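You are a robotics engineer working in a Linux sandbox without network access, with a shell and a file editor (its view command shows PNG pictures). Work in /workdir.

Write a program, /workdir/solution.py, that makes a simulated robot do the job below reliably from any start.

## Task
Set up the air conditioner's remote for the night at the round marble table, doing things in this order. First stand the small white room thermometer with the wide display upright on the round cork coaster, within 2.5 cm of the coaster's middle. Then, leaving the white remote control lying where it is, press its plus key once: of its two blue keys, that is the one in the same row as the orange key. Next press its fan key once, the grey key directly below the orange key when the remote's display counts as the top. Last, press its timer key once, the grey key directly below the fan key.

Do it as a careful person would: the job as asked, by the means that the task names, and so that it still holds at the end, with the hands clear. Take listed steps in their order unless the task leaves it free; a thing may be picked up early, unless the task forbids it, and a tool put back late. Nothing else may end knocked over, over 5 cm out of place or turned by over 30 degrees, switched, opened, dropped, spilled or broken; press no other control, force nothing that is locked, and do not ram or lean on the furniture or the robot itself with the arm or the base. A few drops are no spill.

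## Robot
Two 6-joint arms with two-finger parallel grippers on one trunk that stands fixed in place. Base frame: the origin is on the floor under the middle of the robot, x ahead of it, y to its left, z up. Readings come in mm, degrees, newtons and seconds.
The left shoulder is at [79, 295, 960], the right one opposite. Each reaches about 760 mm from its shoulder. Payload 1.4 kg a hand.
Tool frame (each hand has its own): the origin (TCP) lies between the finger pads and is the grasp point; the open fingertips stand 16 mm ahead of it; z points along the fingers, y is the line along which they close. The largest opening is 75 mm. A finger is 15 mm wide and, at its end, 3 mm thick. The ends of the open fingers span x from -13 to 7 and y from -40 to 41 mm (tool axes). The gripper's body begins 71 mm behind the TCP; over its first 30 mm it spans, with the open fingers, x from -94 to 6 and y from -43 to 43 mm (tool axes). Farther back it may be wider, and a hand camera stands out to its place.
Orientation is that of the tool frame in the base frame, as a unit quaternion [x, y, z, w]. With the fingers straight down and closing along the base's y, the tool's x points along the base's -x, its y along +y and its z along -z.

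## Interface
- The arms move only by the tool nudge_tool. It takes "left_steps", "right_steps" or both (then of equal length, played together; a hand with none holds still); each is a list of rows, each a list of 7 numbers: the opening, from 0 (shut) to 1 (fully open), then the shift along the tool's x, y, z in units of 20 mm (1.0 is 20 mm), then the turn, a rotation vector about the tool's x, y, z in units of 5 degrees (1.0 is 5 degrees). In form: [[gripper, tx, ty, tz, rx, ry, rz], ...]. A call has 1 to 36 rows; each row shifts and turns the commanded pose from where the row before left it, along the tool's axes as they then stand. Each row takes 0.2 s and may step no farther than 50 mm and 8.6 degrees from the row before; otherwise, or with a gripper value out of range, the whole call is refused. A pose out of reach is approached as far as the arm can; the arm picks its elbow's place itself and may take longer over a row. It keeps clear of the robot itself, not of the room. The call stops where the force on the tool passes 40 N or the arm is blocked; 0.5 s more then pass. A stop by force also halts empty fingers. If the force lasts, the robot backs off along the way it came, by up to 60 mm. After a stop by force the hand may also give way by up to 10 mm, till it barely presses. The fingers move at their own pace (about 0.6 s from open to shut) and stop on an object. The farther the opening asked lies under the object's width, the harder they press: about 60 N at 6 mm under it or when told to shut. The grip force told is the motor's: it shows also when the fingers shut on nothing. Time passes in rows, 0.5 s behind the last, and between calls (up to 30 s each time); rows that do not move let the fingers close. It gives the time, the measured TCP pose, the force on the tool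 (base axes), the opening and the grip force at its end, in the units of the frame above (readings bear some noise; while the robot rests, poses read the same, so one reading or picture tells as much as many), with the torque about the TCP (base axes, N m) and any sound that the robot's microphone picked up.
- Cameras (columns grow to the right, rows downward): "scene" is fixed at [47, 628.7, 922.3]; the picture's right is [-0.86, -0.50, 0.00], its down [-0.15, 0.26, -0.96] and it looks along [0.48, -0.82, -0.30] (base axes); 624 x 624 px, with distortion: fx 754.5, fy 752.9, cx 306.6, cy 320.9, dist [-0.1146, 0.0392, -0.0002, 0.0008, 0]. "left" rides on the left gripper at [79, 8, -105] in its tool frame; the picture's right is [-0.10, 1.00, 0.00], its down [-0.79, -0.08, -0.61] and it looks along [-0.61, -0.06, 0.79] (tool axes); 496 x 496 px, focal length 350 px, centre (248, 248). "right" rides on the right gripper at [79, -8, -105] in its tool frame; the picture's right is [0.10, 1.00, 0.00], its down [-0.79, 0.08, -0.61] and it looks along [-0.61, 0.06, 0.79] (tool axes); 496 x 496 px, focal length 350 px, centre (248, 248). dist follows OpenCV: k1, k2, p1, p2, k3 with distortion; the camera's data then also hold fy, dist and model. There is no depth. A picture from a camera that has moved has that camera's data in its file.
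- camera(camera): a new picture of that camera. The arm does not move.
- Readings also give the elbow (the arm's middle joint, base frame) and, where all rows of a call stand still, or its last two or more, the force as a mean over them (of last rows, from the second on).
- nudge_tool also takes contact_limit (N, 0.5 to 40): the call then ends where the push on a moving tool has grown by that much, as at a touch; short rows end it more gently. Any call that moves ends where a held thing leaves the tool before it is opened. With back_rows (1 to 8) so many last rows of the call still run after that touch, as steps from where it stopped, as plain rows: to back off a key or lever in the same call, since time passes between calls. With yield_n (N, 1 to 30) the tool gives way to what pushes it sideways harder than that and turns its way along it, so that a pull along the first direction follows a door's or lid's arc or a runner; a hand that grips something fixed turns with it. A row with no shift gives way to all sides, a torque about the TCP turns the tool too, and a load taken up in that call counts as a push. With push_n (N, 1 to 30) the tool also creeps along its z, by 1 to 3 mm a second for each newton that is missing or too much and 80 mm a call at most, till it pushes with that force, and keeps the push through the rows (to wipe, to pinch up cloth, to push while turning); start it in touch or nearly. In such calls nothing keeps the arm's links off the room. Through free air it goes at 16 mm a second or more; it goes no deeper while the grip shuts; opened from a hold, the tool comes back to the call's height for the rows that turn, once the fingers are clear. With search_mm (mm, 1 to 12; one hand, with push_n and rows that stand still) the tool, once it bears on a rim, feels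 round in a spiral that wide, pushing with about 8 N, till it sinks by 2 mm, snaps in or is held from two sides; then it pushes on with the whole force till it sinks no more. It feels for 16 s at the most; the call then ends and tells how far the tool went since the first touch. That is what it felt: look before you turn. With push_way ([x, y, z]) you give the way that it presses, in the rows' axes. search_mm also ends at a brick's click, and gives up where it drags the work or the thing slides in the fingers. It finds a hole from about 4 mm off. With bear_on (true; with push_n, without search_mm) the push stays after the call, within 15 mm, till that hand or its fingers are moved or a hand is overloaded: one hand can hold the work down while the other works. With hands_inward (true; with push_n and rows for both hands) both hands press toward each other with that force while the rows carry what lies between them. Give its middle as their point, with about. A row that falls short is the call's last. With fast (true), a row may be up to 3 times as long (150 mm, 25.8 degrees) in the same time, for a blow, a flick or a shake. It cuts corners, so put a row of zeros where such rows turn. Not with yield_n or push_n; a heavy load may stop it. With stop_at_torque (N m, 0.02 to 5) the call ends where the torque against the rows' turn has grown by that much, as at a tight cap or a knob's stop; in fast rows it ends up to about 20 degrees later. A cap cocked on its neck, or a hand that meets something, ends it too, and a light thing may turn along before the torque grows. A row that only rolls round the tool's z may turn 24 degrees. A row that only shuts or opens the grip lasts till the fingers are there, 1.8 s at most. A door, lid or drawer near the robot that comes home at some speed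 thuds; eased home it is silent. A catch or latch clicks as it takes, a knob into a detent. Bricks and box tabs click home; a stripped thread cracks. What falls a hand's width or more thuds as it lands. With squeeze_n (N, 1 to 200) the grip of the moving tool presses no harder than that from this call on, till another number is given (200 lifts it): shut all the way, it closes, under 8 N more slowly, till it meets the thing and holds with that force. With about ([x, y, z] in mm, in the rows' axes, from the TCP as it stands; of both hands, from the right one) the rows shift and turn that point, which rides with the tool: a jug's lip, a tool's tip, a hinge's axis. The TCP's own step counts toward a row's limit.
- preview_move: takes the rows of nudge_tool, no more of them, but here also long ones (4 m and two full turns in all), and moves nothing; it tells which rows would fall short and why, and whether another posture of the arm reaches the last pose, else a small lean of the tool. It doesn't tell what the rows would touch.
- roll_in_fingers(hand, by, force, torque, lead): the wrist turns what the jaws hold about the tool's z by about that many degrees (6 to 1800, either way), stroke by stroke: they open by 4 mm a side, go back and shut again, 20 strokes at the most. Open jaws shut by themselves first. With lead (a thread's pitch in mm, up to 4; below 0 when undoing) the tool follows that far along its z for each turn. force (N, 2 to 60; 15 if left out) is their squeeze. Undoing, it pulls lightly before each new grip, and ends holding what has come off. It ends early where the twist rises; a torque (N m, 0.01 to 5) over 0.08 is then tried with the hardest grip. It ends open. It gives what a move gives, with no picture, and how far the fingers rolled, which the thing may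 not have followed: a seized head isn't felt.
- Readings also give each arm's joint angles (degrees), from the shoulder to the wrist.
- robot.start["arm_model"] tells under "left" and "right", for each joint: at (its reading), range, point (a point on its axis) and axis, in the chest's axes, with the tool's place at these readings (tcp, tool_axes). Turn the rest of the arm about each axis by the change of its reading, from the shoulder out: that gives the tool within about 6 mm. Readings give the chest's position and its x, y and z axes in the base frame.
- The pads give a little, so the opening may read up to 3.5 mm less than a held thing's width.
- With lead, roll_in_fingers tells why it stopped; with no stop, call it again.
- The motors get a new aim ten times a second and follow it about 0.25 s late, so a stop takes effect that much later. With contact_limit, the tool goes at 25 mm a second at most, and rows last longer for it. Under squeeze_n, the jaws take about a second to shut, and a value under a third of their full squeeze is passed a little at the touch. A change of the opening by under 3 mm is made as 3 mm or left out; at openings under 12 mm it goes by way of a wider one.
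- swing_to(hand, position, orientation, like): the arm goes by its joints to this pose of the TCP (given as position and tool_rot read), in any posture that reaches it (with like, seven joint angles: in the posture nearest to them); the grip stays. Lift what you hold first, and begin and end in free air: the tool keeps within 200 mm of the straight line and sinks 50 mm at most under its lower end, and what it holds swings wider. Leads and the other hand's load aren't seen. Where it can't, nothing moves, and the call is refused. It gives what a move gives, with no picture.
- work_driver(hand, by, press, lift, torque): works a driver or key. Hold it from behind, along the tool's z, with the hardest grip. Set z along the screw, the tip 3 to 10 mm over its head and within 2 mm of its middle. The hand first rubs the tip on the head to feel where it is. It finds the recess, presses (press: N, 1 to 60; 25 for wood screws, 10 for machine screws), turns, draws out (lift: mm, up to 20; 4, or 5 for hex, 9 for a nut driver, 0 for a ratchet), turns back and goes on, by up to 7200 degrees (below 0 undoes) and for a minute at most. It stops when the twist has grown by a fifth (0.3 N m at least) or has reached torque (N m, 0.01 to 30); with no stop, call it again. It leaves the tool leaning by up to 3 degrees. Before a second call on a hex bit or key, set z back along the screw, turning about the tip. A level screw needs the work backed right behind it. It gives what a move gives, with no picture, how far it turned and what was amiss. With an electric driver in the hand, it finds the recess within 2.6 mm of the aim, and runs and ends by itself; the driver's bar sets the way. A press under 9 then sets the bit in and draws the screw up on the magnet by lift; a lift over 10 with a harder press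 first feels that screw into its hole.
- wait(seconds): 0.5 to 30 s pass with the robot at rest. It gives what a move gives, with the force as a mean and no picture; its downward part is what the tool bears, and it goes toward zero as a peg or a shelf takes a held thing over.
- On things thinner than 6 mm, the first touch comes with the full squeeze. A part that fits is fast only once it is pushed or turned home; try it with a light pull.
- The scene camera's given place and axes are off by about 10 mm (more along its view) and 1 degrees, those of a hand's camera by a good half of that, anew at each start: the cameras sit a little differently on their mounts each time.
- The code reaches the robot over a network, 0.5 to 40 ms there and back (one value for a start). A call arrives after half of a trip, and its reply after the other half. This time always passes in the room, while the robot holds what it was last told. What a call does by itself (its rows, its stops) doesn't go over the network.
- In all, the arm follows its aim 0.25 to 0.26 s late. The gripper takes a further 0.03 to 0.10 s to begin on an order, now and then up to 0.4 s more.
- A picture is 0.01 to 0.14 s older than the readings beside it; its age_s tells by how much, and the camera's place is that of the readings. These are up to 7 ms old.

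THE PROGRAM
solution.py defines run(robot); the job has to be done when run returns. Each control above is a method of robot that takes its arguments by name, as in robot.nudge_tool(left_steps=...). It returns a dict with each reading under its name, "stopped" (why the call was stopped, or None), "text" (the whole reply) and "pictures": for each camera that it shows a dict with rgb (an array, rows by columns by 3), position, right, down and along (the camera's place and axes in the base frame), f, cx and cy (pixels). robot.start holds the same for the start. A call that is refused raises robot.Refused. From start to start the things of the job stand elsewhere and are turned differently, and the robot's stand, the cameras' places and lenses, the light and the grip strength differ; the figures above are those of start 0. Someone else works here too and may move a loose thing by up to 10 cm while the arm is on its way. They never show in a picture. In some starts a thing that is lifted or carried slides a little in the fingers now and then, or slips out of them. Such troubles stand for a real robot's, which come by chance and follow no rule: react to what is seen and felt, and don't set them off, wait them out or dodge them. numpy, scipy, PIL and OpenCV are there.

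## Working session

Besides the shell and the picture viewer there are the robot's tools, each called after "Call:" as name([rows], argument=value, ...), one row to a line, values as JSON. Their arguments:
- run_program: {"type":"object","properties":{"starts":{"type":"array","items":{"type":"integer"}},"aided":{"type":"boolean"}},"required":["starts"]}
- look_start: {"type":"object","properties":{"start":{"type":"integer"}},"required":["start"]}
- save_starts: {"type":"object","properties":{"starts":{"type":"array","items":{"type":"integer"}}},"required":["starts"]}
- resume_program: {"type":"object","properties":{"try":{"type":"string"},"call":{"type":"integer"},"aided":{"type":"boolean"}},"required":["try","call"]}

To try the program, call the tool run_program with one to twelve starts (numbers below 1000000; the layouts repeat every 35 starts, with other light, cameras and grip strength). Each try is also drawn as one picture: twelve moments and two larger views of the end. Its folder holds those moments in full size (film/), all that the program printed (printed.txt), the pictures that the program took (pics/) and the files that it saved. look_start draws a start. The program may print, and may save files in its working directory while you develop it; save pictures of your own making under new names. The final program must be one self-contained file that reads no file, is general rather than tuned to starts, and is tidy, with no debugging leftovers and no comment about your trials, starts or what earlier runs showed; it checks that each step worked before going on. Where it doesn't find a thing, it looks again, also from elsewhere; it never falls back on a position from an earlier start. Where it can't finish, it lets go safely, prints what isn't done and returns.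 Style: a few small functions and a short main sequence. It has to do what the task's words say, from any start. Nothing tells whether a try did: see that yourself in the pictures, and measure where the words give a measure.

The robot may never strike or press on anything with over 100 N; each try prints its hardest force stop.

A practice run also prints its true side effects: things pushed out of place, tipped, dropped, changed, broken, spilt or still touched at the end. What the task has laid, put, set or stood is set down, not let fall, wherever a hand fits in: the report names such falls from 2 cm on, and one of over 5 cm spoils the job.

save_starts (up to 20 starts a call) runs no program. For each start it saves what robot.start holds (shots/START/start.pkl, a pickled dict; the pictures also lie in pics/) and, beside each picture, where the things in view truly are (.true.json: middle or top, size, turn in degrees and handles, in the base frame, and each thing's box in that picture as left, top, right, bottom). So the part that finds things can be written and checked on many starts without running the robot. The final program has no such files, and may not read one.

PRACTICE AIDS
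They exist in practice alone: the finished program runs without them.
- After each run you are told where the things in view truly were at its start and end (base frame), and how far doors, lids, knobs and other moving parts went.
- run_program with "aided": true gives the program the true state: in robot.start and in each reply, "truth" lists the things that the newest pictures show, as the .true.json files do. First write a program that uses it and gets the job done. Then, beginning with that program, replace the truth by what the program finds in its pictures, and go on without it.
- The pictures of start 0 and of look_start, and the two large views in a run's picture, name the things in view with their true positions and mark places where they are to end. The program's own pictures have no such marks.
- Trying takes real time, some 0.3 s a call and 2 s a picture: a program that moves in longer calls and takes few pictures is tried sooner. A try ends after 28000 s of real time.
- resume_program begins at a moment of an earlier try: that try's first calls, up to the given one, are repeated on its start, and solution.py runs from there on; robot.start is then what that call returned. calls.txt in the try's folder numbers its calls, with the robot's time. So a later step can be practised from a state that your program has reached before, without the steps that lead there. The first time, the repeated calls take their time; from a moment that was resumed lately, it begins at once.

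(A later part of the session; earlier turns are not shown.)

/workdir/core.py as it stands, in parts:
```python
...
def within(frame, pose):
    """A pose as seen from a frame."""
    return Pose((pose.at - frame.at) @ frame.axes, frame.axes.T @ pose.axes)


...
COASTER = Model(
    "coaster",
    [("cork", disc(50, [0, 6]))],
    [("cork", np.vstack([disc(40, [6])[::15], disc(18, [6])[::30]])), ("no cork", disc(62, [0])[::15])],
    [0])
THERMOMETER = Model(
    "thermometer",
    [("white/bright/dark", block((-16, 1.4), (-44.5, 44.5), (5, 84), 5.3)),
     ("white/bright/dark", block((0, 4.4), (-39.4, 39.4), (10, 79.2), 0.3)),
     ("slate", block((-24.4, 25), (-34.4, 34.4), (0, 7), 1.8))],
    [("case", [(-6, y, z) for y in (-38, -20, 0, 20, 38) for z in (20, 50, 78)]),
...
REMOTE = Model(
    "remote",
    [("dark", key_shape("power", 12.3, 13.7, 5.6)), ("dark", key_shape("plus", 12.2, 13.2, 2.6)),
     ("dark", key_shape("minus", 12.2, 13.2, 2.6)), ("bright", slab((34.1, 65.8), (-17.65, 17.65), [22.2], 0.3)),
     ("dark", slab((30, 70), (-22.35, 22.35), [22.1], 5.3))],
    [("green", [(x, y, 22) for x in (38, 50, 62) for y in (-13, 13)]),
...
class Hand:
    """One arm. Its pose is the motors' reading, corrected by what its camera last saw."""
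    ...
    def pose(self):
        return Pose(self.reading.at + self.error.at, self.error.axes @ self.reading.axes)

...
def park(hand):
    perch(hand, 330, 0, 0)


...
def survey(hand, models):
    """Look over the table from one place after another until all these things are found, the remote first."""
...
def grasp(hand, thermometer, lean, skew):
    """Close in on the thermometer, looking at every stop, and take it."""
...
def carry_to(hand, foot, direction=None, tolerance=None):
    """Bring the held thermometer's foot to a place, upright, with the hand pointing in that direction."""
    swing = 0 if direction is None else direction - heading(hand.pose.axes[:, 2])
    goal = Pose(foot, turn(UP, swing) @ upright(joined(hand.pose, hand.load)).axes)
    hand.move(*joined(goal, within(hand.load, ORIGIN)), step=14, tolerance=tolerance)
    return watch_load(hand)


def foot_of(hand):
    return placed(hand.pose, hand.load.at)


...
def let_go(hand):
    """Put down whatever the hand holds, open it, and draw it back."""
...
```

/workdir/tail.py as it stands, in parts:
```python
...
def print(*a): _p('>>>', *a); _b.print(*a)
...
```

Call:
run_program(starts=[174,209,244,108,121,123,118,126], aided=true)

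```text
start 174: the program ran to its end; ended at 92 s after 85 calls; force stops 0; side effects: none; picture: runs/039_start174/film.png
truly, at the start (base frame, mm): room thermometer middle [529.0, 54.0, 592.0], turned -90.0 degrees; coaster top [687.0, 77.0, 556.0], turned 23.0 degrees; white remote plus key middle [468.0, -79.0, 573.0], slid to -0.0 (shut 0.0, open 1.0); white remote fan key middle [446.0, -45.0, 573.0], slid to -0.0 (shut 0.0, open 1.0); white remote timer key middle [427.0, -46.0, 573.0], slid to -0.0 (shut 0.0, open 1.0); white remote light key middle [429.0, -82.0, 573.0], slid to -0.0 (shut 0.0, open 1.0); white remote minus key middle [448.0, -80.0, 573.0], slid to -0.0 (shut 0.0, open 1.0); white remote turbo key middle [428.0, -64.0, 573.0], slid to -0.0 (shut 0.0, open 1.0); white remote swing key middle [447.0, -63.0, 573.0], slid to -0.0 (shut 0.0, open 1.0); white remote mode key middle [467.0, -61.0, 573.0], slid to -0.0 (shut 0.0, open 1.0); white remote control middle [447.0, -63.0, 561.0], turned -86.0 degrees; white remote power key middle [466.0, -44.0, 573.0], slid to -0.0 (shut 0.0, open 1.0); remote stand middle [674.0, -112.0, 600.0], turned -90.0 degrees; round marble table middle [494.0, -32.0, 275.0], turned -90.0 degrees; coaster middle [687.0, 77.0, 553.0], turned 23.0 degrees
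truly, at the end (base frame, mm): room thermometer middle [691.0, 77.0, 598.0], turned -17.0 degrees; coaster top [687.0, 77.0, 556.0], turned 23.0 degrees; white remote plus key middle [468.0, -79.0, 573.0], slid to -0.0 (shut 0.0, open 1.0); white remote fan key middle [446.0, -45.0, 573.0], slid to -0.0 (shut 0.0, open 1.0); white remote timer key middle [427.0, -47.0, 573.0], slid to -0.0 (shut 0.0, open 1.0); white remote light key middle [429.0, -82.0, 573.0], slid to -0.0 (shut 0.0, open 1.0); white remote minus key middle [448.0, -80.0, 573.0], slid to -0.0 (shut 0.0, open 1.0); white remote turbo key middle [428.0, -64.0, 573.0], slid to -0.0 (shut 0.0, open 1.0); white remote swing key middle [447.0, -63.0, 573.0], slid to -0.0 (shut 0.0, open 1.0); white remote mode key middle [467.0, -61.0, 573.0], slid to -0.0 (shut 0.0, open 1.0); white remote control middle [447.0, -63.0, 561.0], turned -86.0 degrees; white remote power key middle [466.0, -44.0, 573.0], slid to -0.0 (shut 0.0, open 1.0); remote stand middle [674.0, -112.0, 600.0], turned -90.0 degrees
truly, parts that move: white remote plus key slides from 0 (shut) to 1 (open) mm: -0 at the start, -0 to 1.2 on the way, -0 at the end; white remote fan key slides from 0 (shut) to 1 (open) mm: -0 at the start, -0 to 1.2 on the way, -0 at the end; white remote timer key slides from 0 (shut) to 1 (open) mm: -0 at the start, -0 to 1.2 on the way, -0 at the end; white remote light key slides from 0 (shut) to 1 (open) mm: -0 at the start, -0 to -0 on the way, -0 at the end; white remote minus key slides from 0 (shut) to 1 (open) mm: -0 at the start, -0 to -0 on the way, -0 at the end; white remote turbo key slides from 0 (shut) to 1 (open) mm: -0 at the start, -0 to -0 on the way, -0 at the end; white remote swing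 key slides from 0 (shut) to 1 (open) mm: -0 at the start, -0 to -0 on the way, -0 at the end; white remote mode key slides from 0 (shut) to 1 (open) mm: -0 at the start, -0 to -0 on the way, -0 at the end
RELEASE [([691.0, 78.0, 600.0], [555.0, 645.0], 3)] el 45
heard 1 1 1 looks 27

start 209: the program ran to its end; ended at 92 s after 84 calls; force stops 0; side effects: none; picture: runs/039_start209/film.png
truly, at the start (base frame, mm): room thermometer middle [529.0, 54.0, 592.0], turned -90.0 degrees; coaster top [687.0, 77.0, 556.0], turned 23.0 degrees; white remote plus key middle [468.0, -79.0, 573.0], slid to -0.0 (shut 0.0, open 1.0); white remote fan key middle [446.0, -45.0, 573.0], slid to -0.0 (shut 0.0, open 1.0); white remote timer key middle [427.0, -46.0, 573.0], slid to -0.0 (shut 0.0, open 1.0); white remote power key middle [466.0, -44.0, 573.0], slid to -0.0 (shut 0.0, open 1.0); white remote turbo key middle [428.0, -64.0, 573.0], slid to -0.0 (shut 0.0, open 1.0); white remote swing key middle [447.0, -63.0, 573.0], slid to -0.0 (shut 0.0, open 1.0); white remote mode key middle [467.0, -61.0, 573.0], slid to -0.0 (shut 0.0, open 1.0); white remote battery lid middle [398.0, -66.0, 552.0], slid to 0.0 (shut 0.0, open 54.0); white remote control middle [447.0, -63.0, 561.0], turned -86.0 degrees; white remote light key middle [429.0, -82.0, 573.0], slid to -0.0 (shut 0.0, open 1.0); white remote minus key middle [448.0, -80.0, 573.0], slid to -0.0 (shut 0.0, open 1.0); round marble table middle [494.0, -32.0, 275.0], turned -90.0 degrees; coaster middle [687.0, 77.0, 553.0], turned 23.0 degrees; remote stand middle [674.0, -112.0, 600.0], turned -90.0 degrees
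truly, at the end (base frame, mm): room thermometer middle [688.0, 78.0, 598.0], turned -17.0 degrees; coaster top [687.0, 77.0, 556.0], turned 23.0 degrees; white remote plus key middle [468.0, -79.0, 573.0], slid to -0.0 (shut 0.0, open 1.0); white remote fan key middle [446.0, -45.0, 573.0], slid to -0.0 (shut 0.0, open 1.0); white remote timer key middle [427.0, -46.0, 573.0], slid to -0.0 (shut 0.0, open 1.0); white remote light key middle [429.0, -82.0, 573.0], slid to -0.0 (shut 0.0, open 1.0); white remote minus key middle [448.0, -80.0, 573.0], slid to -0.0 (shut 0.0, open 1.0); white remote turbo key middle [428.0, -64.0, 573.0], slid to -0.0 (shut 0.0, open 1.0); white remote swing key middle [447.0, -63.0, 573.0], slid to -0.0 (shut 0.0, open 1.0); white remote mode key middle [467.0, -61.0, 573.0], slid to -0.0 (shut 0.0, open 1.0); white remote battery lid middle [398.0, -66.0, 552.0], slid to 0.0 (shut 0.0, open 54.0); white remote control middle [447.0, -63.0, 561.0], turned -86.0 degrees; white remote power key middle [466.0, -44.0, 573.0], slid to -0.0 (shut 0.0, open 1.0); remote stand middle [674.0, -112.0, 600.0], turned -90.0 degrees
truly, parts that move: white remote plus key slides from 0 (shut) to 1 (open) mm: -0 at the start, -0 to 1.2 on the way, -0 at the end; white remote fan key slides from 0 (shut) to 1 (open) mm: -0 at the start, -0 to 1.2 on the way, -0 at the end; white remote timer key slides from 0 (shut) to 1 (open) mm: -0 at the start, -0 to 1.2 on the way, -0 at the end; white remote power key slides from 0 (shut) to 1 (open) mm: -0 at the start, -0 to -0 on the way, -0 at the end; white remote turbo key slides from 0 (shut) to 1 (open) mm: -0 at the start, -0 to -0 on the way, -0 at the end; white remote swing key slides from 0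 (shut) to 1 (open) mm: -0 at the start, -0 to -0 on the way, -0 at the end; white remote mode key slides from 0 (shut) to 1 (open) mm: -0 at the start, -0 to -0 on the way, -0 at the end; white remote battery lid slides from 0 (shut) to 54 (open) mm: 0 at the start, 0 to 0 on the way, 0 at the end
RELEASE [([689.0, 79.0, 600.0], [555.0, 645.0], 3)] el 47
heard 1 1 1 looks 27

start 244: the program ran to its end; ended at 89 s after 81 calls; force stops 0; side effects: none; picture: runs/039_start244/film.png
truly, at the start (base frame, mm): room thermometer middle [529.0, 54.0, 592.0], turned -90.0 degrees; coaster top [687.0, 77.0, 556.0], turned 23.0 degrees; white remote plus key middle [468.0, -79.0, 573.0], slid to -0.0 (shut 0.0, open 1.0); white remote fan key middle [446.0, -45.0, 573.0], slid to -0.0 (shut 0.0, open 1.0); white remote timer key middle [427.0, -46.0, 573.0], slid to -0.0 (shut 0.0, open 1.0); white remote light key middle [429.0, -82.0, 573.0], slid to -0.0 (shut 0.0, open 1.0); white remote minus key middle [448.0, -80.0, 573.0], slid to -0.0 (shut 0.0, open 1.0); white remote turbo key middle [428.0, -64.0, 573.0], slid to -0.0 (shut 0.0, open 1.0); white remote swing key middle [447.0, -63.0, 573.0], slid to -0.0 (shut 0.0, open 1.0); white remote mode key middle [467.0, -61.0, 573.0], slid to -0.0 (shut 0.0, open 1.0); white remote control middle [447.0, -63.0, 561.0], turned -86.0 degrees; white remote power key middle [466.0, -44.0, 573.0], slid to -0.0 (shut 0.0, open 1.0); white remote battery lid middle [398.0, -66.0, 552.0], slid to 0.0 (shut 0.0, open 54.0); round marble table middle [494.0, -32.0, 275.0], turned -90.0 degrees; remote stand middle [674.0, -112.0, 600.0], turned -90.0 degrees; coaster middle [687.0, 77.0, 553.0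], turned 23.0 degrees
truly, at the end (base frame, mm): room thermometer middle [688.0, 77.0, 598.0], turned -18.0 degrees; coaster top [687.0, 77.0, 556.0], turned 23.0 degrees; white remote plus key middle [468.0, -79.0, 573.0], slid to -0.0 (shut 0.0, open 1.0); white remote fan key middle [446.0, -45.0, 573.0], slid to -0.0 (shut 0.0, open 1.0); white remote timer key middle [427.0, -46.0, 573.0], slid to -0.0 (shut 0.0, open 1.0); white remote light key middle [429.0, -82.0, 573.0], slid to -0.0 (shut 0.0, open 1.0); white remote minus key middle [448.0, -80.0, 573.0], slid to -0.0 (shut 0.0, open 1.0); white remote turbo key middle [428.0, -64.0, 573.0], slid to -0.0 (shut 0.0, open 1.0); white remote swing key middle [447.0, -63.0, 573.0], slid to -0.0 (shut 0.0, open 1.0); white remote mode key middle [467.0, -61.0, 573.0], slid to -0.0 (shut 0.0, open 1.0); white remote battery lid middle [398.0, -66.0, 552.0], slid to 0.0 (shut 0.0, open 54.0); white remote control middle [447.0, -63.0, 561.0], turned -86.0 degrees; white remote power key middle [466.0, -44.0, 573.0], slid to -0.0 (shut 0.0, open 1.0); remote stand middle [674.0, -112.0, 600.0], turned -90.0 degrees
truly, parts that move: white remote plus key slides from 0 (shut) to 1 (open) mm: -0 at the start, -0 to 1.2 on the way, -0 at the end; white remote fan key slides from 0 (shut) to 1 (open) mm: -0 at the start, -0 to 1.2 on the way, -0 at the end; white remote timer key slides from 0 (shut) to 1 (open) mm: -0 at the start, -0 to 1.2 on the way, -0 at the end; white remote light key slides from 0 (shut) to 1 (open) mm: -0 at the start, -0 to -0 on the way, -0 at the end; white remote minus key slides from 0 (shut) to 1 (open) mm: -0 at the start, -0 to -0 on the way, -0 at the end; white remote turbo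 key slides from 0 (shut) to 1 (open) mm: -0 at the start, -0 to -0 on the way, -0 at the end; white remote swing key slides from 0 (shut) to 1 (open) mm: -0 at the start, -0 to -0 on the way, -0 at the end; white remote mode key slides from 0 (shut) to 1 (open) mm: -0 at the start, -0 to -0 on the way, -0 at the end
RELEASE [([688.0, 77.0, 600.0], [555.0, 644.0], 3)] el 47
heard 1 1 1 looks 27

start 108: the program ran to its end; ended at 90 s after 81 calls; force stops 0; side effects: none; picture: runs/039_start108/film.png
truly, at the start (base frame, mm): room thermometer middle [344.0, 61.0, 592.0], turned -90.0 degrees; coaster top [671.0, 94.0, 556.0], turned 96.0 degrees; white remote plus key middle [468.0, -79.0, 573.0], slid to -0.0 (shut 0.0, open 1.0); white remote fan key middle [446.0, -45.0, 573.0], slid to -0.0 (shut 0.0, open 1.0); white remote timer key middle [427.0, -46.0, 573.0], slid to -0.0 (shut 0.0, open 1.0); white remote light key middle [429.0, -82.0, 573.0], slid to -0.0 (shut 0.0, open 1.0); white remote minus key middle [448.0, -80.0, 573.0], slid to -0.0 (shut 0.0, open 1.0); white remote turbo key middle [428.0, -64.0, 573.0], slid to -0.0 (shut 0.0, open 1.0); white remote swing key middle [447.0, -63.0, 573.0], slid to -0.0 (shut 0.0, open 1.0); white remote mode key middle [467.0, -61.0, 573.0], slid to -0.0 (shut 0.0, open 1.0); white remote control middle [447.0, -63.0, 561.0], turned -86.0 degrees; white remote power key middle [466.0, -44.0, 573.0], slid to -0.0 (shut 0.0, open 1.0); coaster middle [671.0, 94.0, 553.0], turned 96.0 degrees; round marble table middle [494.0, -32.0, 275.0], turned -90.0 degrees; remote stand middle [674.0, -112.0, 600.0], turned -90.0 degrees
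truly, at the end (base frame, mm): room thermometer middle [676.0, 93.0, 598.0], turned -19.0 degrees; coaster top [671.0, 94.0, 556.0], turned 96.0 degrees; white remote plus key middle [468.0, -79.0, 573.0], slid to -0.0 (shut 0.0, open 1.0); white remote fan key middle [446.0, -45.0, 573.0], slid to -0.0 (shut 0.0, open 1.0); white remote timer key middle [427.0, -46.0, 573.0], slid to -0.0 (shut 0.0, open 1.0); white remote light key middle [429.0, -82.0, 573.0], slid to -0.0 (shut 0.0, open 1.0); white remote minus key middle [448.0, -80.0, 573.0], slid to -0.0 (shut 0.0, open 1.0); white remote turbo key middle [428.0, -64.0, 573.0], slid to -0.0 (shut 0.0, open 1.0); white remote swing key middle [447.0, -63.0, 573.0], slid to -0.0 (shut 0.0, open 1.0); white remote mode key middle [467.0, -61.0, 573.0], slid to -0.0 (shut 0.0, open 1.0); white remote control middle [447.0, -63.0, 561.0], turned -86.0 degrees; white remote power key middle [466.0, -44.0, 573.0], slid to -0.0 (shut 0.0, open 1.0); remote stand middle [674.0, -112.0, 600.0], turned -90.0 degrees; coaster middle [671.0, 94.0, 553.0], turned 96.0 degrees
truly, parts that move: white remote plus key slides from 0 (shut) to 1 (open) mm: -0 at the start, -0 to 1.2 on the way, -0 at the end; white remote fan key slides from 0 (shut) to 1 (open) mm: -0 at the start, -0 to 1.2 on the way, -0 at the end; white remote timer key slides from 0 (shut) to 1 (open) mm: -0 at the start, -0 to 1.2 on the way, -0 at the end; white remote light key slides from 0 (shut) to 1 (open) mm: -0 at the start, -0 to -0 on the way, -0 at the end; white remote minus key slides from 0 (shut) to 1 (open) mm: -0 at the start, -0 to -0 on the way, -0 at the end; white remote turbo key slides from 0 (shut) to 1 (open) mm: -0 at the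 start, -0 to -0 on the way, -0 at the end; white remote swing key slides from 0 (shut) to 1 (open) mm: -0 at the start, -0 to -0 on the way, -0 at the end; white remote mode key slides from 0 (shut) to 1 (open) mm: -0 at the start, -0 to -0 on the way, -0 at the end
RELEASE [([676.0, 93.0, 598.0], [556.0, 640.0], 0)] el 55
heard 1 1 1 looks 27

start 121: the program ran to its end; ended at 104 s after 92 calls; force stops 0; side effects: none; picture: runs/039_start121/film.png
truly, at the start (base frame, mm): room thermometer middle [423.0, 131.0, 592.0], turned -90.0 degrees; coaster top [654.0, 63.0, 556.0], turned 151.0 degrees; white remote plus key middle [518.0, -79.0, 573.0], slid to -0.0 (shut 0.0, open 1.0); white remote fan key middle [496.0, -45.0, 573.0], slid to -0.0 (shut 0.0, open 1.0); white remote timer key middle [477.0, -46.0, 573.0], slid to -0.0 (shut 0.0, open 1.0); white remote light key middle [479.0, -82.0, 573.0], slid to -0.0 (shut 0.0, open 1.0); white remote turbo key middle [478.0, -64.0, 573.0], slid to -0.0 (shut 0.0, open 1.0); white remote minus key middle [498.0, -80.0, 573.0], slid to -0.0 (shut 0.0, open 1.0); white remote swing key middle [497.0, -63.0, 573.0], slid to -0.0 (shut 0.0, open 1.0); white remote mode key middle [517.0, -61.0, 573.0], slid to -0.0 (shut 0.0, open 1.0); white remote control middle [497.0, -63.0, 561.0], turned -86.0 degrees; white remote power key middle [516.0, -44.0, 573.0], slid to -0.0 (shut 0.0, open 1.0); coaster middle [654.0, 63.0, 553.0], turned 151.0 degrees; round marble table middle [544.0, -32.0, 275.0], turned -90.0 degrees; remote stand middle [724.0, -112.0, 600.0], turned -90.0 degrees
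truly, at the end (base frame, mm): room thermometer middle [657.0, 64.0, 598.0], turned -19.0 degrees; coaster top [654.0, 63.0, 556.0], turned 151.0 degrees; white remote plus key middle [518.0, -79.0, 573.0], slid to -0.0 (shut 0.0, open 1.0); white remote fan key middle [496.0, -45.0, 573.0], slid to -0.0 (shut 0.0, open 1.0); white remote timer key middle [477.0, -46.0, 573.0], slid to -0.0 (shut 0.0, open 1.0); white remote light key middle [479.0, -82.0, 573.0], slid to -0.0 (shut 0.0, open 1.0); white remote minus key middle [498.0, -80.0, 573.0], slid to -0.0 (shut 0.0, open 1.0); white remote turbo key middle [478.0, -64.0, 573.0], slid to -0.0 (shut 0.0, open 1.0); white remote swing key middle [497.0, -63.0, 573.0], slid to -0.0 (shut 0.0, open 1.0); white remote mode key middle [517.0, -61.0, 573.0], slid to -0.0 (shut 0.0, open 1.0); white remote control middle [497.0, -63.0, 561.0], turned -86.0 degrees; white remote power key middle [516.0, -44.0, 573.0], slid to -0.0 (shut 0.0, open 1.0); coaster middle [654.0, 63.0, 553.0], turned 151.0 degrees
truly, parts that move: white remote plus key slides from 0 (shut) to 1 (open) mm: -0 at the start, -0 to 1.2 on the way, -0 at the end; white remote fan key slides from 0 (shut) to 1 (open) mm: -0 at the start, -0 to 1.2 on the way, -0 at the end; white remote timer key slides from 0 (shut) to 1 (open) mm: -0 at the start, -0 to 1.2 on the way, -0 at the end; white remote light key slides from 0 (shut) to 1 (open) mm: -0 at the start, -0 to -0 on the way, -0 at the end; white remote turbo key slides from 0 (shut) to 1 (open) mm: -0 at the start, -0 to -0 on the way, -0 at the end; white remote minus key slides from 0 (shut) to 1 (open) mm: -0 at the start, -0 to -0 on the way, -0 at the end; white remote swing key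 slides from 0 (shut) to 1 (open) mm: -0 at the start, -0 to -0 on the way, -0 at the end; white remote mode key slides from 0 (shut) to 1 (open) mm: -0 at the start, -0 to -0 on the way, -0 at the end
Starting over: the thermometer is no longer where it was.
RELEASE [([658.0, 65.0, 600.0], [555.0, 645.0], 3)] el 62
heard 1 1 1 looks 30

start 123: the program ran to its end; ended at 90 s after 83 calls; force stops 0; side effects: none; picture: runs/039_start123/film.png
truly, at the start (base frame, mm): room thermometer middle [386.0, 157.0, 592.0], turned -90.0 degrees; coaster top [660.0, 57.0, 556.0], turned -99.0 degrees; white remote plus key middle [468.0, -79.0, 573.0], slid to -0.0 (shut 0.0, open 1.0); white remote fan key middle [446.0, -45.0, 573.0], slid to -0.0 (shut 0.0, open 1.0); white remote timer key middle [427.0, -46.0, 573.0], slid to -0.0 (shut 0.0, open 1.0); white remote light key middle [429.0, -82.0, 573.0], slid to -0.0 (shut 0.0, open 1.0); white remote minus key middle [448.0, -80.0, 573.0], slid to -0.0 (shut 0.0, open 1.0); white remote turbo key middle [428.0, -64.0, 573.0], slid to -0.0 (shut 0.0, open 1.0); white remote swing key middle [447.0, -63.0, 573.0], slid to -0.0 (shut 0.0, open 1.0); white remote mode key middle [467.0, -61.0, 573.0], slid to -0.0 (shut 0.0, open 1.0); white remote control middle [447.0, -63.0, 561.0], turned -86.0 degrees; white remote power key middle [466.0, -44.0, 573.0], slid to -0.0 (shut 0.0, open 1.0); coaster middle [660.0, 57.0, 553.0], turned -99.0 degrees; round marble table middle [494.0, -32.0, 275.0], turned -90.0 degrees; remote stand middle [674.0, -112.0, 600.0], turned -90.0 degrees
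truly, at the end (base frame, mm): room thermometer middle [667.0, 54.0, 598.0], turned -21.0 degrees; coaster top [660.0, 57.0, 556.0], turned -99.0 degrees; white remote plus key middle [468.0, -79.0, 573.0], slid to -0.0 (shut 0.0, open 1.0); white remote fan key middle [446.0, -45.0, 573.0], slid to -0.0 (shut 0.0, open 1.0); white remote timer key middle [427.0, -47.0, 573.0], slid to -0.0 (shut 0.0, open 1.0); white remote light key middle [429.0, -82.0, 573.0], slid to -0.0 (shut 0.0, open 1.0); white remote minus key middle [448.0, -80.0, 573.0], slid to -0.0 (shut 0.0, open 1.0); white remote turbo key middle [428.0, -64.0, 573.0], slid to -0.0 (shut 0.0, open 1.0); white remote swing key middle [447.0, -63.0, 573.0], slid to -0.0 (shut 0.0, open 1.0); white remote mode key middle [467.0, -61.0, 573.0], slid to -0.0 (shut 0.0, open 1.0); white remote control middle [447.0, -63.0, 561.0], turned -86.0 degrees; white remote power key middle [466.0, -44.0, 573.0], slid to -0.0 (shut 0.0, open 1.0); remote stand middle [674.0, -112.0, 600.0], turned -90.0 degrees
truly, parts that move: white remote plus key slides from 0 (shut) to 1 (open) mm: -0 at the start, -0 to 1.2 on the way, -0 at the end; white remote fan key slides from 0 (shut) to 1 (open) mm: -0 at the start, -0 to 1.2 on the way, -0 at the end; white remote timer key slides from 0 (shut) to 1 (open) mm: -0 at the start, -0 to 1.2 on the way, -0 at the end; white remote light key slides from 0 (shut) to 1 (open) mm: -0 at the start, -0 to -0 on the way, -0 at the end; white remote minus key slides from 0 (shut) to 1 (open) mm: -0 at the start, -0 to -0 on the way, -0 at the end; white remote turbo key slides from 0 (shut) to 1 (open) mm: -0 at the start, -0 to -0 on the way, -0 at the end; white remote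 swing key slides from 0 (shut) to 1 (open) mm: -0 at the start, -0 to -0 on the way, -0 at the end; white remote mode key slides from 0 (shut) to 1 (open) mm: -0 at the start, -0 to -0 on the way, -0 at the end
RELEASE [([667.0, 54.0, 598.0], [556.0, 641.0], 0)] el 59
heard 1 1 1 looks 28

start 118: the program ran to its end; ended at 94 s after 85 calls; force stops 0; side effects: none; picture: runs/039_start118/film.png
truly, at the start (base frame, mm): room thermometer middle [430.0, 31.0, 592.0], turned -90.0 degrees; coaster top [642.0, 40.0, 556.0], turned -80.0 degrees; white remote plus key middle [518.0, -129.0, 573.0], slid to -0.0 (shut 0.0, open 1.0); white remote fan key middle [496.0, -95.0, 573.0], slid to -0.0 (shut 0.0, open 1.0); white remote timer key middle [477.0, -96.0, 573.0], slid to -0.0 (shut 0.0, open 1.0); white remote light key middle [479.0, -132.0, 573.0], slid to -0.0 (shut 0.0, open 1.0); white remote turbo key middle [478.0, -114.0, 573.0], slid to -0.0 (shut 0.0, open 1.0); white remote minus key middle [498.0, -130.0, 573.0], slid to -0.0 (shut 0.0, open 1.0); white remote swing key middle [497.0, -113.0, 573.0], slid to -0.0 (shut 0.0, open 1.0); white remote mode key middle [517.0, -111.0, 573.0], slid to -0.0 (shut 0.0, open 1.0); white remote control middle [497.0, -113.0, 561.0], turned -86.0 degrees; white remote power key middle [516.0, -94.0, 573.0], slid to -0.0 (shut 0.0, open 1.0); coaster middle [642.0, 40.0, 553.0], turned -80.0 degrees; round marble table middle [544.0, -82.0, 275.0], turned -90.0 degrees; remote stand middle [724.0, -162.0, 600.0], turned -90.0 degrees
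truly, at the end (base frame, mm): room thermometer middle [646.0, 39.0, 598.0], turned -22.0 degrees; coaster top [642.0, 40.0, 556.0], turned -80.0 degrees; white remote plus key middle [518.0, -129.0, 573.0], slid to -0.0 (shut 0.0, open 1.0); white remote fan key middle [496.0, -95.0, 573.0], slid to -0.0 (shut 0.0, open 1.0); white remote timer key middle [477.0, -96.0, 573.0], slid to -0.0 (shut 0.0, open 1.0); white remote light key middle [479.0, -132.0, 573.0], slid to -0.0 (shut 0.0, open 1.0); white remote minus key middle [498.0, -130.0, 573.0], slid to -0.0 (shut 0.0, open 1.0); white remote turbo key middle [478.0, -114.0, 573.0], slid to -0.0 (shut 0.0, open 1.0); white remote swing key middle [497.0, -113.0, 573.0], slid to -0.0 (shut 0.0, open 1.0); white remote mode key middle [517.0, -111.0, 573.0], slid to -0.0 (shut 0.0, open 1.0); white remote control middle [497.0, -113.0, 561.0], turned -86.0 degrees; white remote power key middle [515.0, -94.0, 573.0], slid to -0.0 (shut 0.0, open 1.0); round marble table middle [544.0, -82.0, 275.0], turned -90.0 degrees
truly, parts that move: white remote plus key slides from 0 (shut) to 1 (open) mm: -0 at the start, -0 to 1.2 on the way, -0 at the end; white remote fan key slides from 0 (shut) to 1 (open) mm: -0 at the start, -0 to 1.2 on the way, -0 at the end; white remote timer key slides from 0 (shut) to 1 (open) mm: -0 at the start, -0 to 1.2 on the way, -0 at the end; white remote light key slides from 0 (shut) to 1 (open) mm: -0 at the start, -0 to -0 on the way, -0 at the end; white remote turbo key slides from 0 (shut) to 1 (open) mm: -0 at the start, -0 to -0 on the way, -0 at the end; white remote minus key slides from 0 (shut) to 1 (open) mm: -0 at the start, -0 to -0 on the way, -0 at the end; white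 remote swing key slides from 0 (shut) to 1 (open) mm: -0 at the start, -0 to -0 on the way, -0 at the end; white remote mode key slides from 0 (shut) to 1 (open) mm: -0 at the start, -0 to -0 on the way, -0 at the end
RELEASE [([645.0, 40.0, 600.0], [555.0, 644.0], 3)] el 74
heard 1 1 1 looks 29

start 126: the program ran to its end; ended at 88 s after 84 calls; force stops 0; side effects: none; picture: runs/039_start126/film.png
truly, at the start (base frame, mm): room thermometer middle [398.0, 179.0, 592.0], turned -90.0 degrees; coaster top [572.0, 120.0, 556.0], turned -3.0 degrees; white remote plus key middle [468.0, -29.0, 573.0], slid to -0.0 (shut 0.0, open 1.0); white remote fan key middle [446.0, 5.0, 573.0], slid to -0.0 (shut 0.0, open 1.0); white remote timer key middle [427.0, 4.0, 573.0], slid to -0.0 (shut 0.0, open 1.0); white remote light key middle [429.0, -31.0, 573.0], slid to -0.0 (shut 0.0, open 1.0); white remote minus key middle [448.0, -30.0, 573.0], slid to -0.0 (shut 0.0, open 1.0); white remote turbo key middle [428.0, -14.0, 573.0], slid to -0.0 (shut 0.0, open 1.0); white remote swing key middle [447.0, -13.0, 573.0], slid to -0.0 (shut 0.0, open 1.0); white remote mode key middle [467.0, -11.0, 573.0], slid to -0.0 (shut 0.0, open 1.0); white remote power key middle [466.0, 6.0, 573.0], slid to -0.0 (shut 0.0, open 1.0); white remote control middle [447.0, -13.0, 561.0], turned -86.0 degrees; white remote battery lid middle [398.0, -16.0, 552.0], slid to 0.0 (shut 0.0, open 54.0); coaster middle [572.0, 120.0, 553.0], turned -3.0 degrees; round marble table middle [495.0, 18.0, 275.0], turned -90.0 degrees; remote stand middle [675.0, -62.0, 600.0], turned -90.0 degrees
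truly, at the end (base frame, mm): room thermometer middle [572.0, 121.0, 598.0], turned -19.0 degrees; coaster top [572.0, 120.0, 556.0], turned -3.0 degrees; white remote plus key middle [468.0, -29.0, 573.0], slid to -0.0 (shut 0.0, open 1.0); white remote fan key middle [446.0, 5.0, 573.0], slid to -0.0 (shut 0.0, open 1.0); white remote timer key middle [427.0, 4.0, 573.0], slid to -0.0 (shut 0.0, open 1.0); white remote light key middle [429.0, -32.0, 573.0], slid to -0.0 (shut 0.0, open 1.0); coaster middle [572.0, 120.0, 553.0], turned -3.0 degrees; white remote minus key middle [448.0, -30.0, 573.0], slid to -0.0 (shut 0.0, open 1.0); white remote turbo key middle [428.0, -14.0, 573.0], slid to -0.0 (shut 0.0, open 1.0); white remote swing key middle [447.0, -13.0, 573.0], slid to -0.0 (shut 0.0, open 1.0); white remote mode key middle [467.0, -11.0, 573.0], slid to -0.0 (shut 0.0, open 1.0); white remote power key middle [466.0, 6.0, 573.0], slid to -0.0 (shut 0.0, open 1.0); white remote battery lid middle [398.0, -16.0, 552.0], slid to 0.0 (shut 0.0, open 54.0); white remote control middle [447.0, -13.0, 561.0], turned -86.0 degrees
truly, parts that move: white remote plus key slides from 0 (shut) to 1 (open) mm: -0 at the start, -0 to 1.2 on the way, -0 at the end; white remote fan key slides from 0 (shut) to 1 (open) mm: -0 at the start, -0 to 1.2 on the way, -0 at the end; white remote timer key slides from 0 (shut) to 1 (open) mm: -0 at the start, -0 to 1.2 on the way, -0 at the end; white remote light key slides from 0 (shut) to 1 (open) mm: -0 at the start, -0 to -0 on the way, -0 at the end; white remote minus key slides from 0 (shut) to 1 (open) mm: -0 at the start, -0 to -0 on the way, -0 at the end; white remote turbo key slides from 0 (shut) to 1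 (open) mm: -0 at the start, -0 to -0 on the way, -0 at the end; white remote swing key slides from 0 (shut) to 1 (open) mm: -0 at the start, -0 to -0 on the way, -0 at the end; white remote mode key slides from 0 (shut) to 1 (open) mm: -0 at the start, -0 to -0 on the way, -0 at the end
RELEASE [([572.0, 121.0, 598.0], [556.0, 641.0], 1)] el 72
heard 1 1 1 looks 30
```

```bash
cd /workdir && cat > exp19.py <<'EOF'

def _run(robot):
    left, right = Hand(robot, "left"), Hand(robot, "right")
    park(right); hand = left
    for n in range(5):
        remote, thermometer, coaster = survey(hand, [REMOTE, THERMOMETER, COASTER])
        try:
            grasp(hand, thermometer, 50, 0)
            home = foot_of(hand); first = hand.load; out = []
            try:
                for d in [(0, 0, 22)] + [(25, 15, 25), (-20, 15, 25), (0, 0, 25)] * 3 + [(0, 0, 12)]:
                    prev = hand.load
                    carry_to(hand, home + d, tolerance=4 if d[2] != 25 else None)
                    ch = within(prev, hand.load)
                    if np.linalg.norm(ch.at) > 3.5: out.append(f'{ch.at.round()} r{Rotation.from_matrix(ch.axes).as_rotvec(degrees=True).round()}')
            finally:
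                print(n, out, 'lean', round(np.degrees(np.arccos(-hand.pose.axes[2, 2]))))
        except Trouble as trouble:
            print('TROUBLE', trouble)
        let_go(hand)
    park(hand)
EOF
cat core.py tail.py exp19.py > solution.py; python3 -c "import solution"
```

```text
(no output)
```

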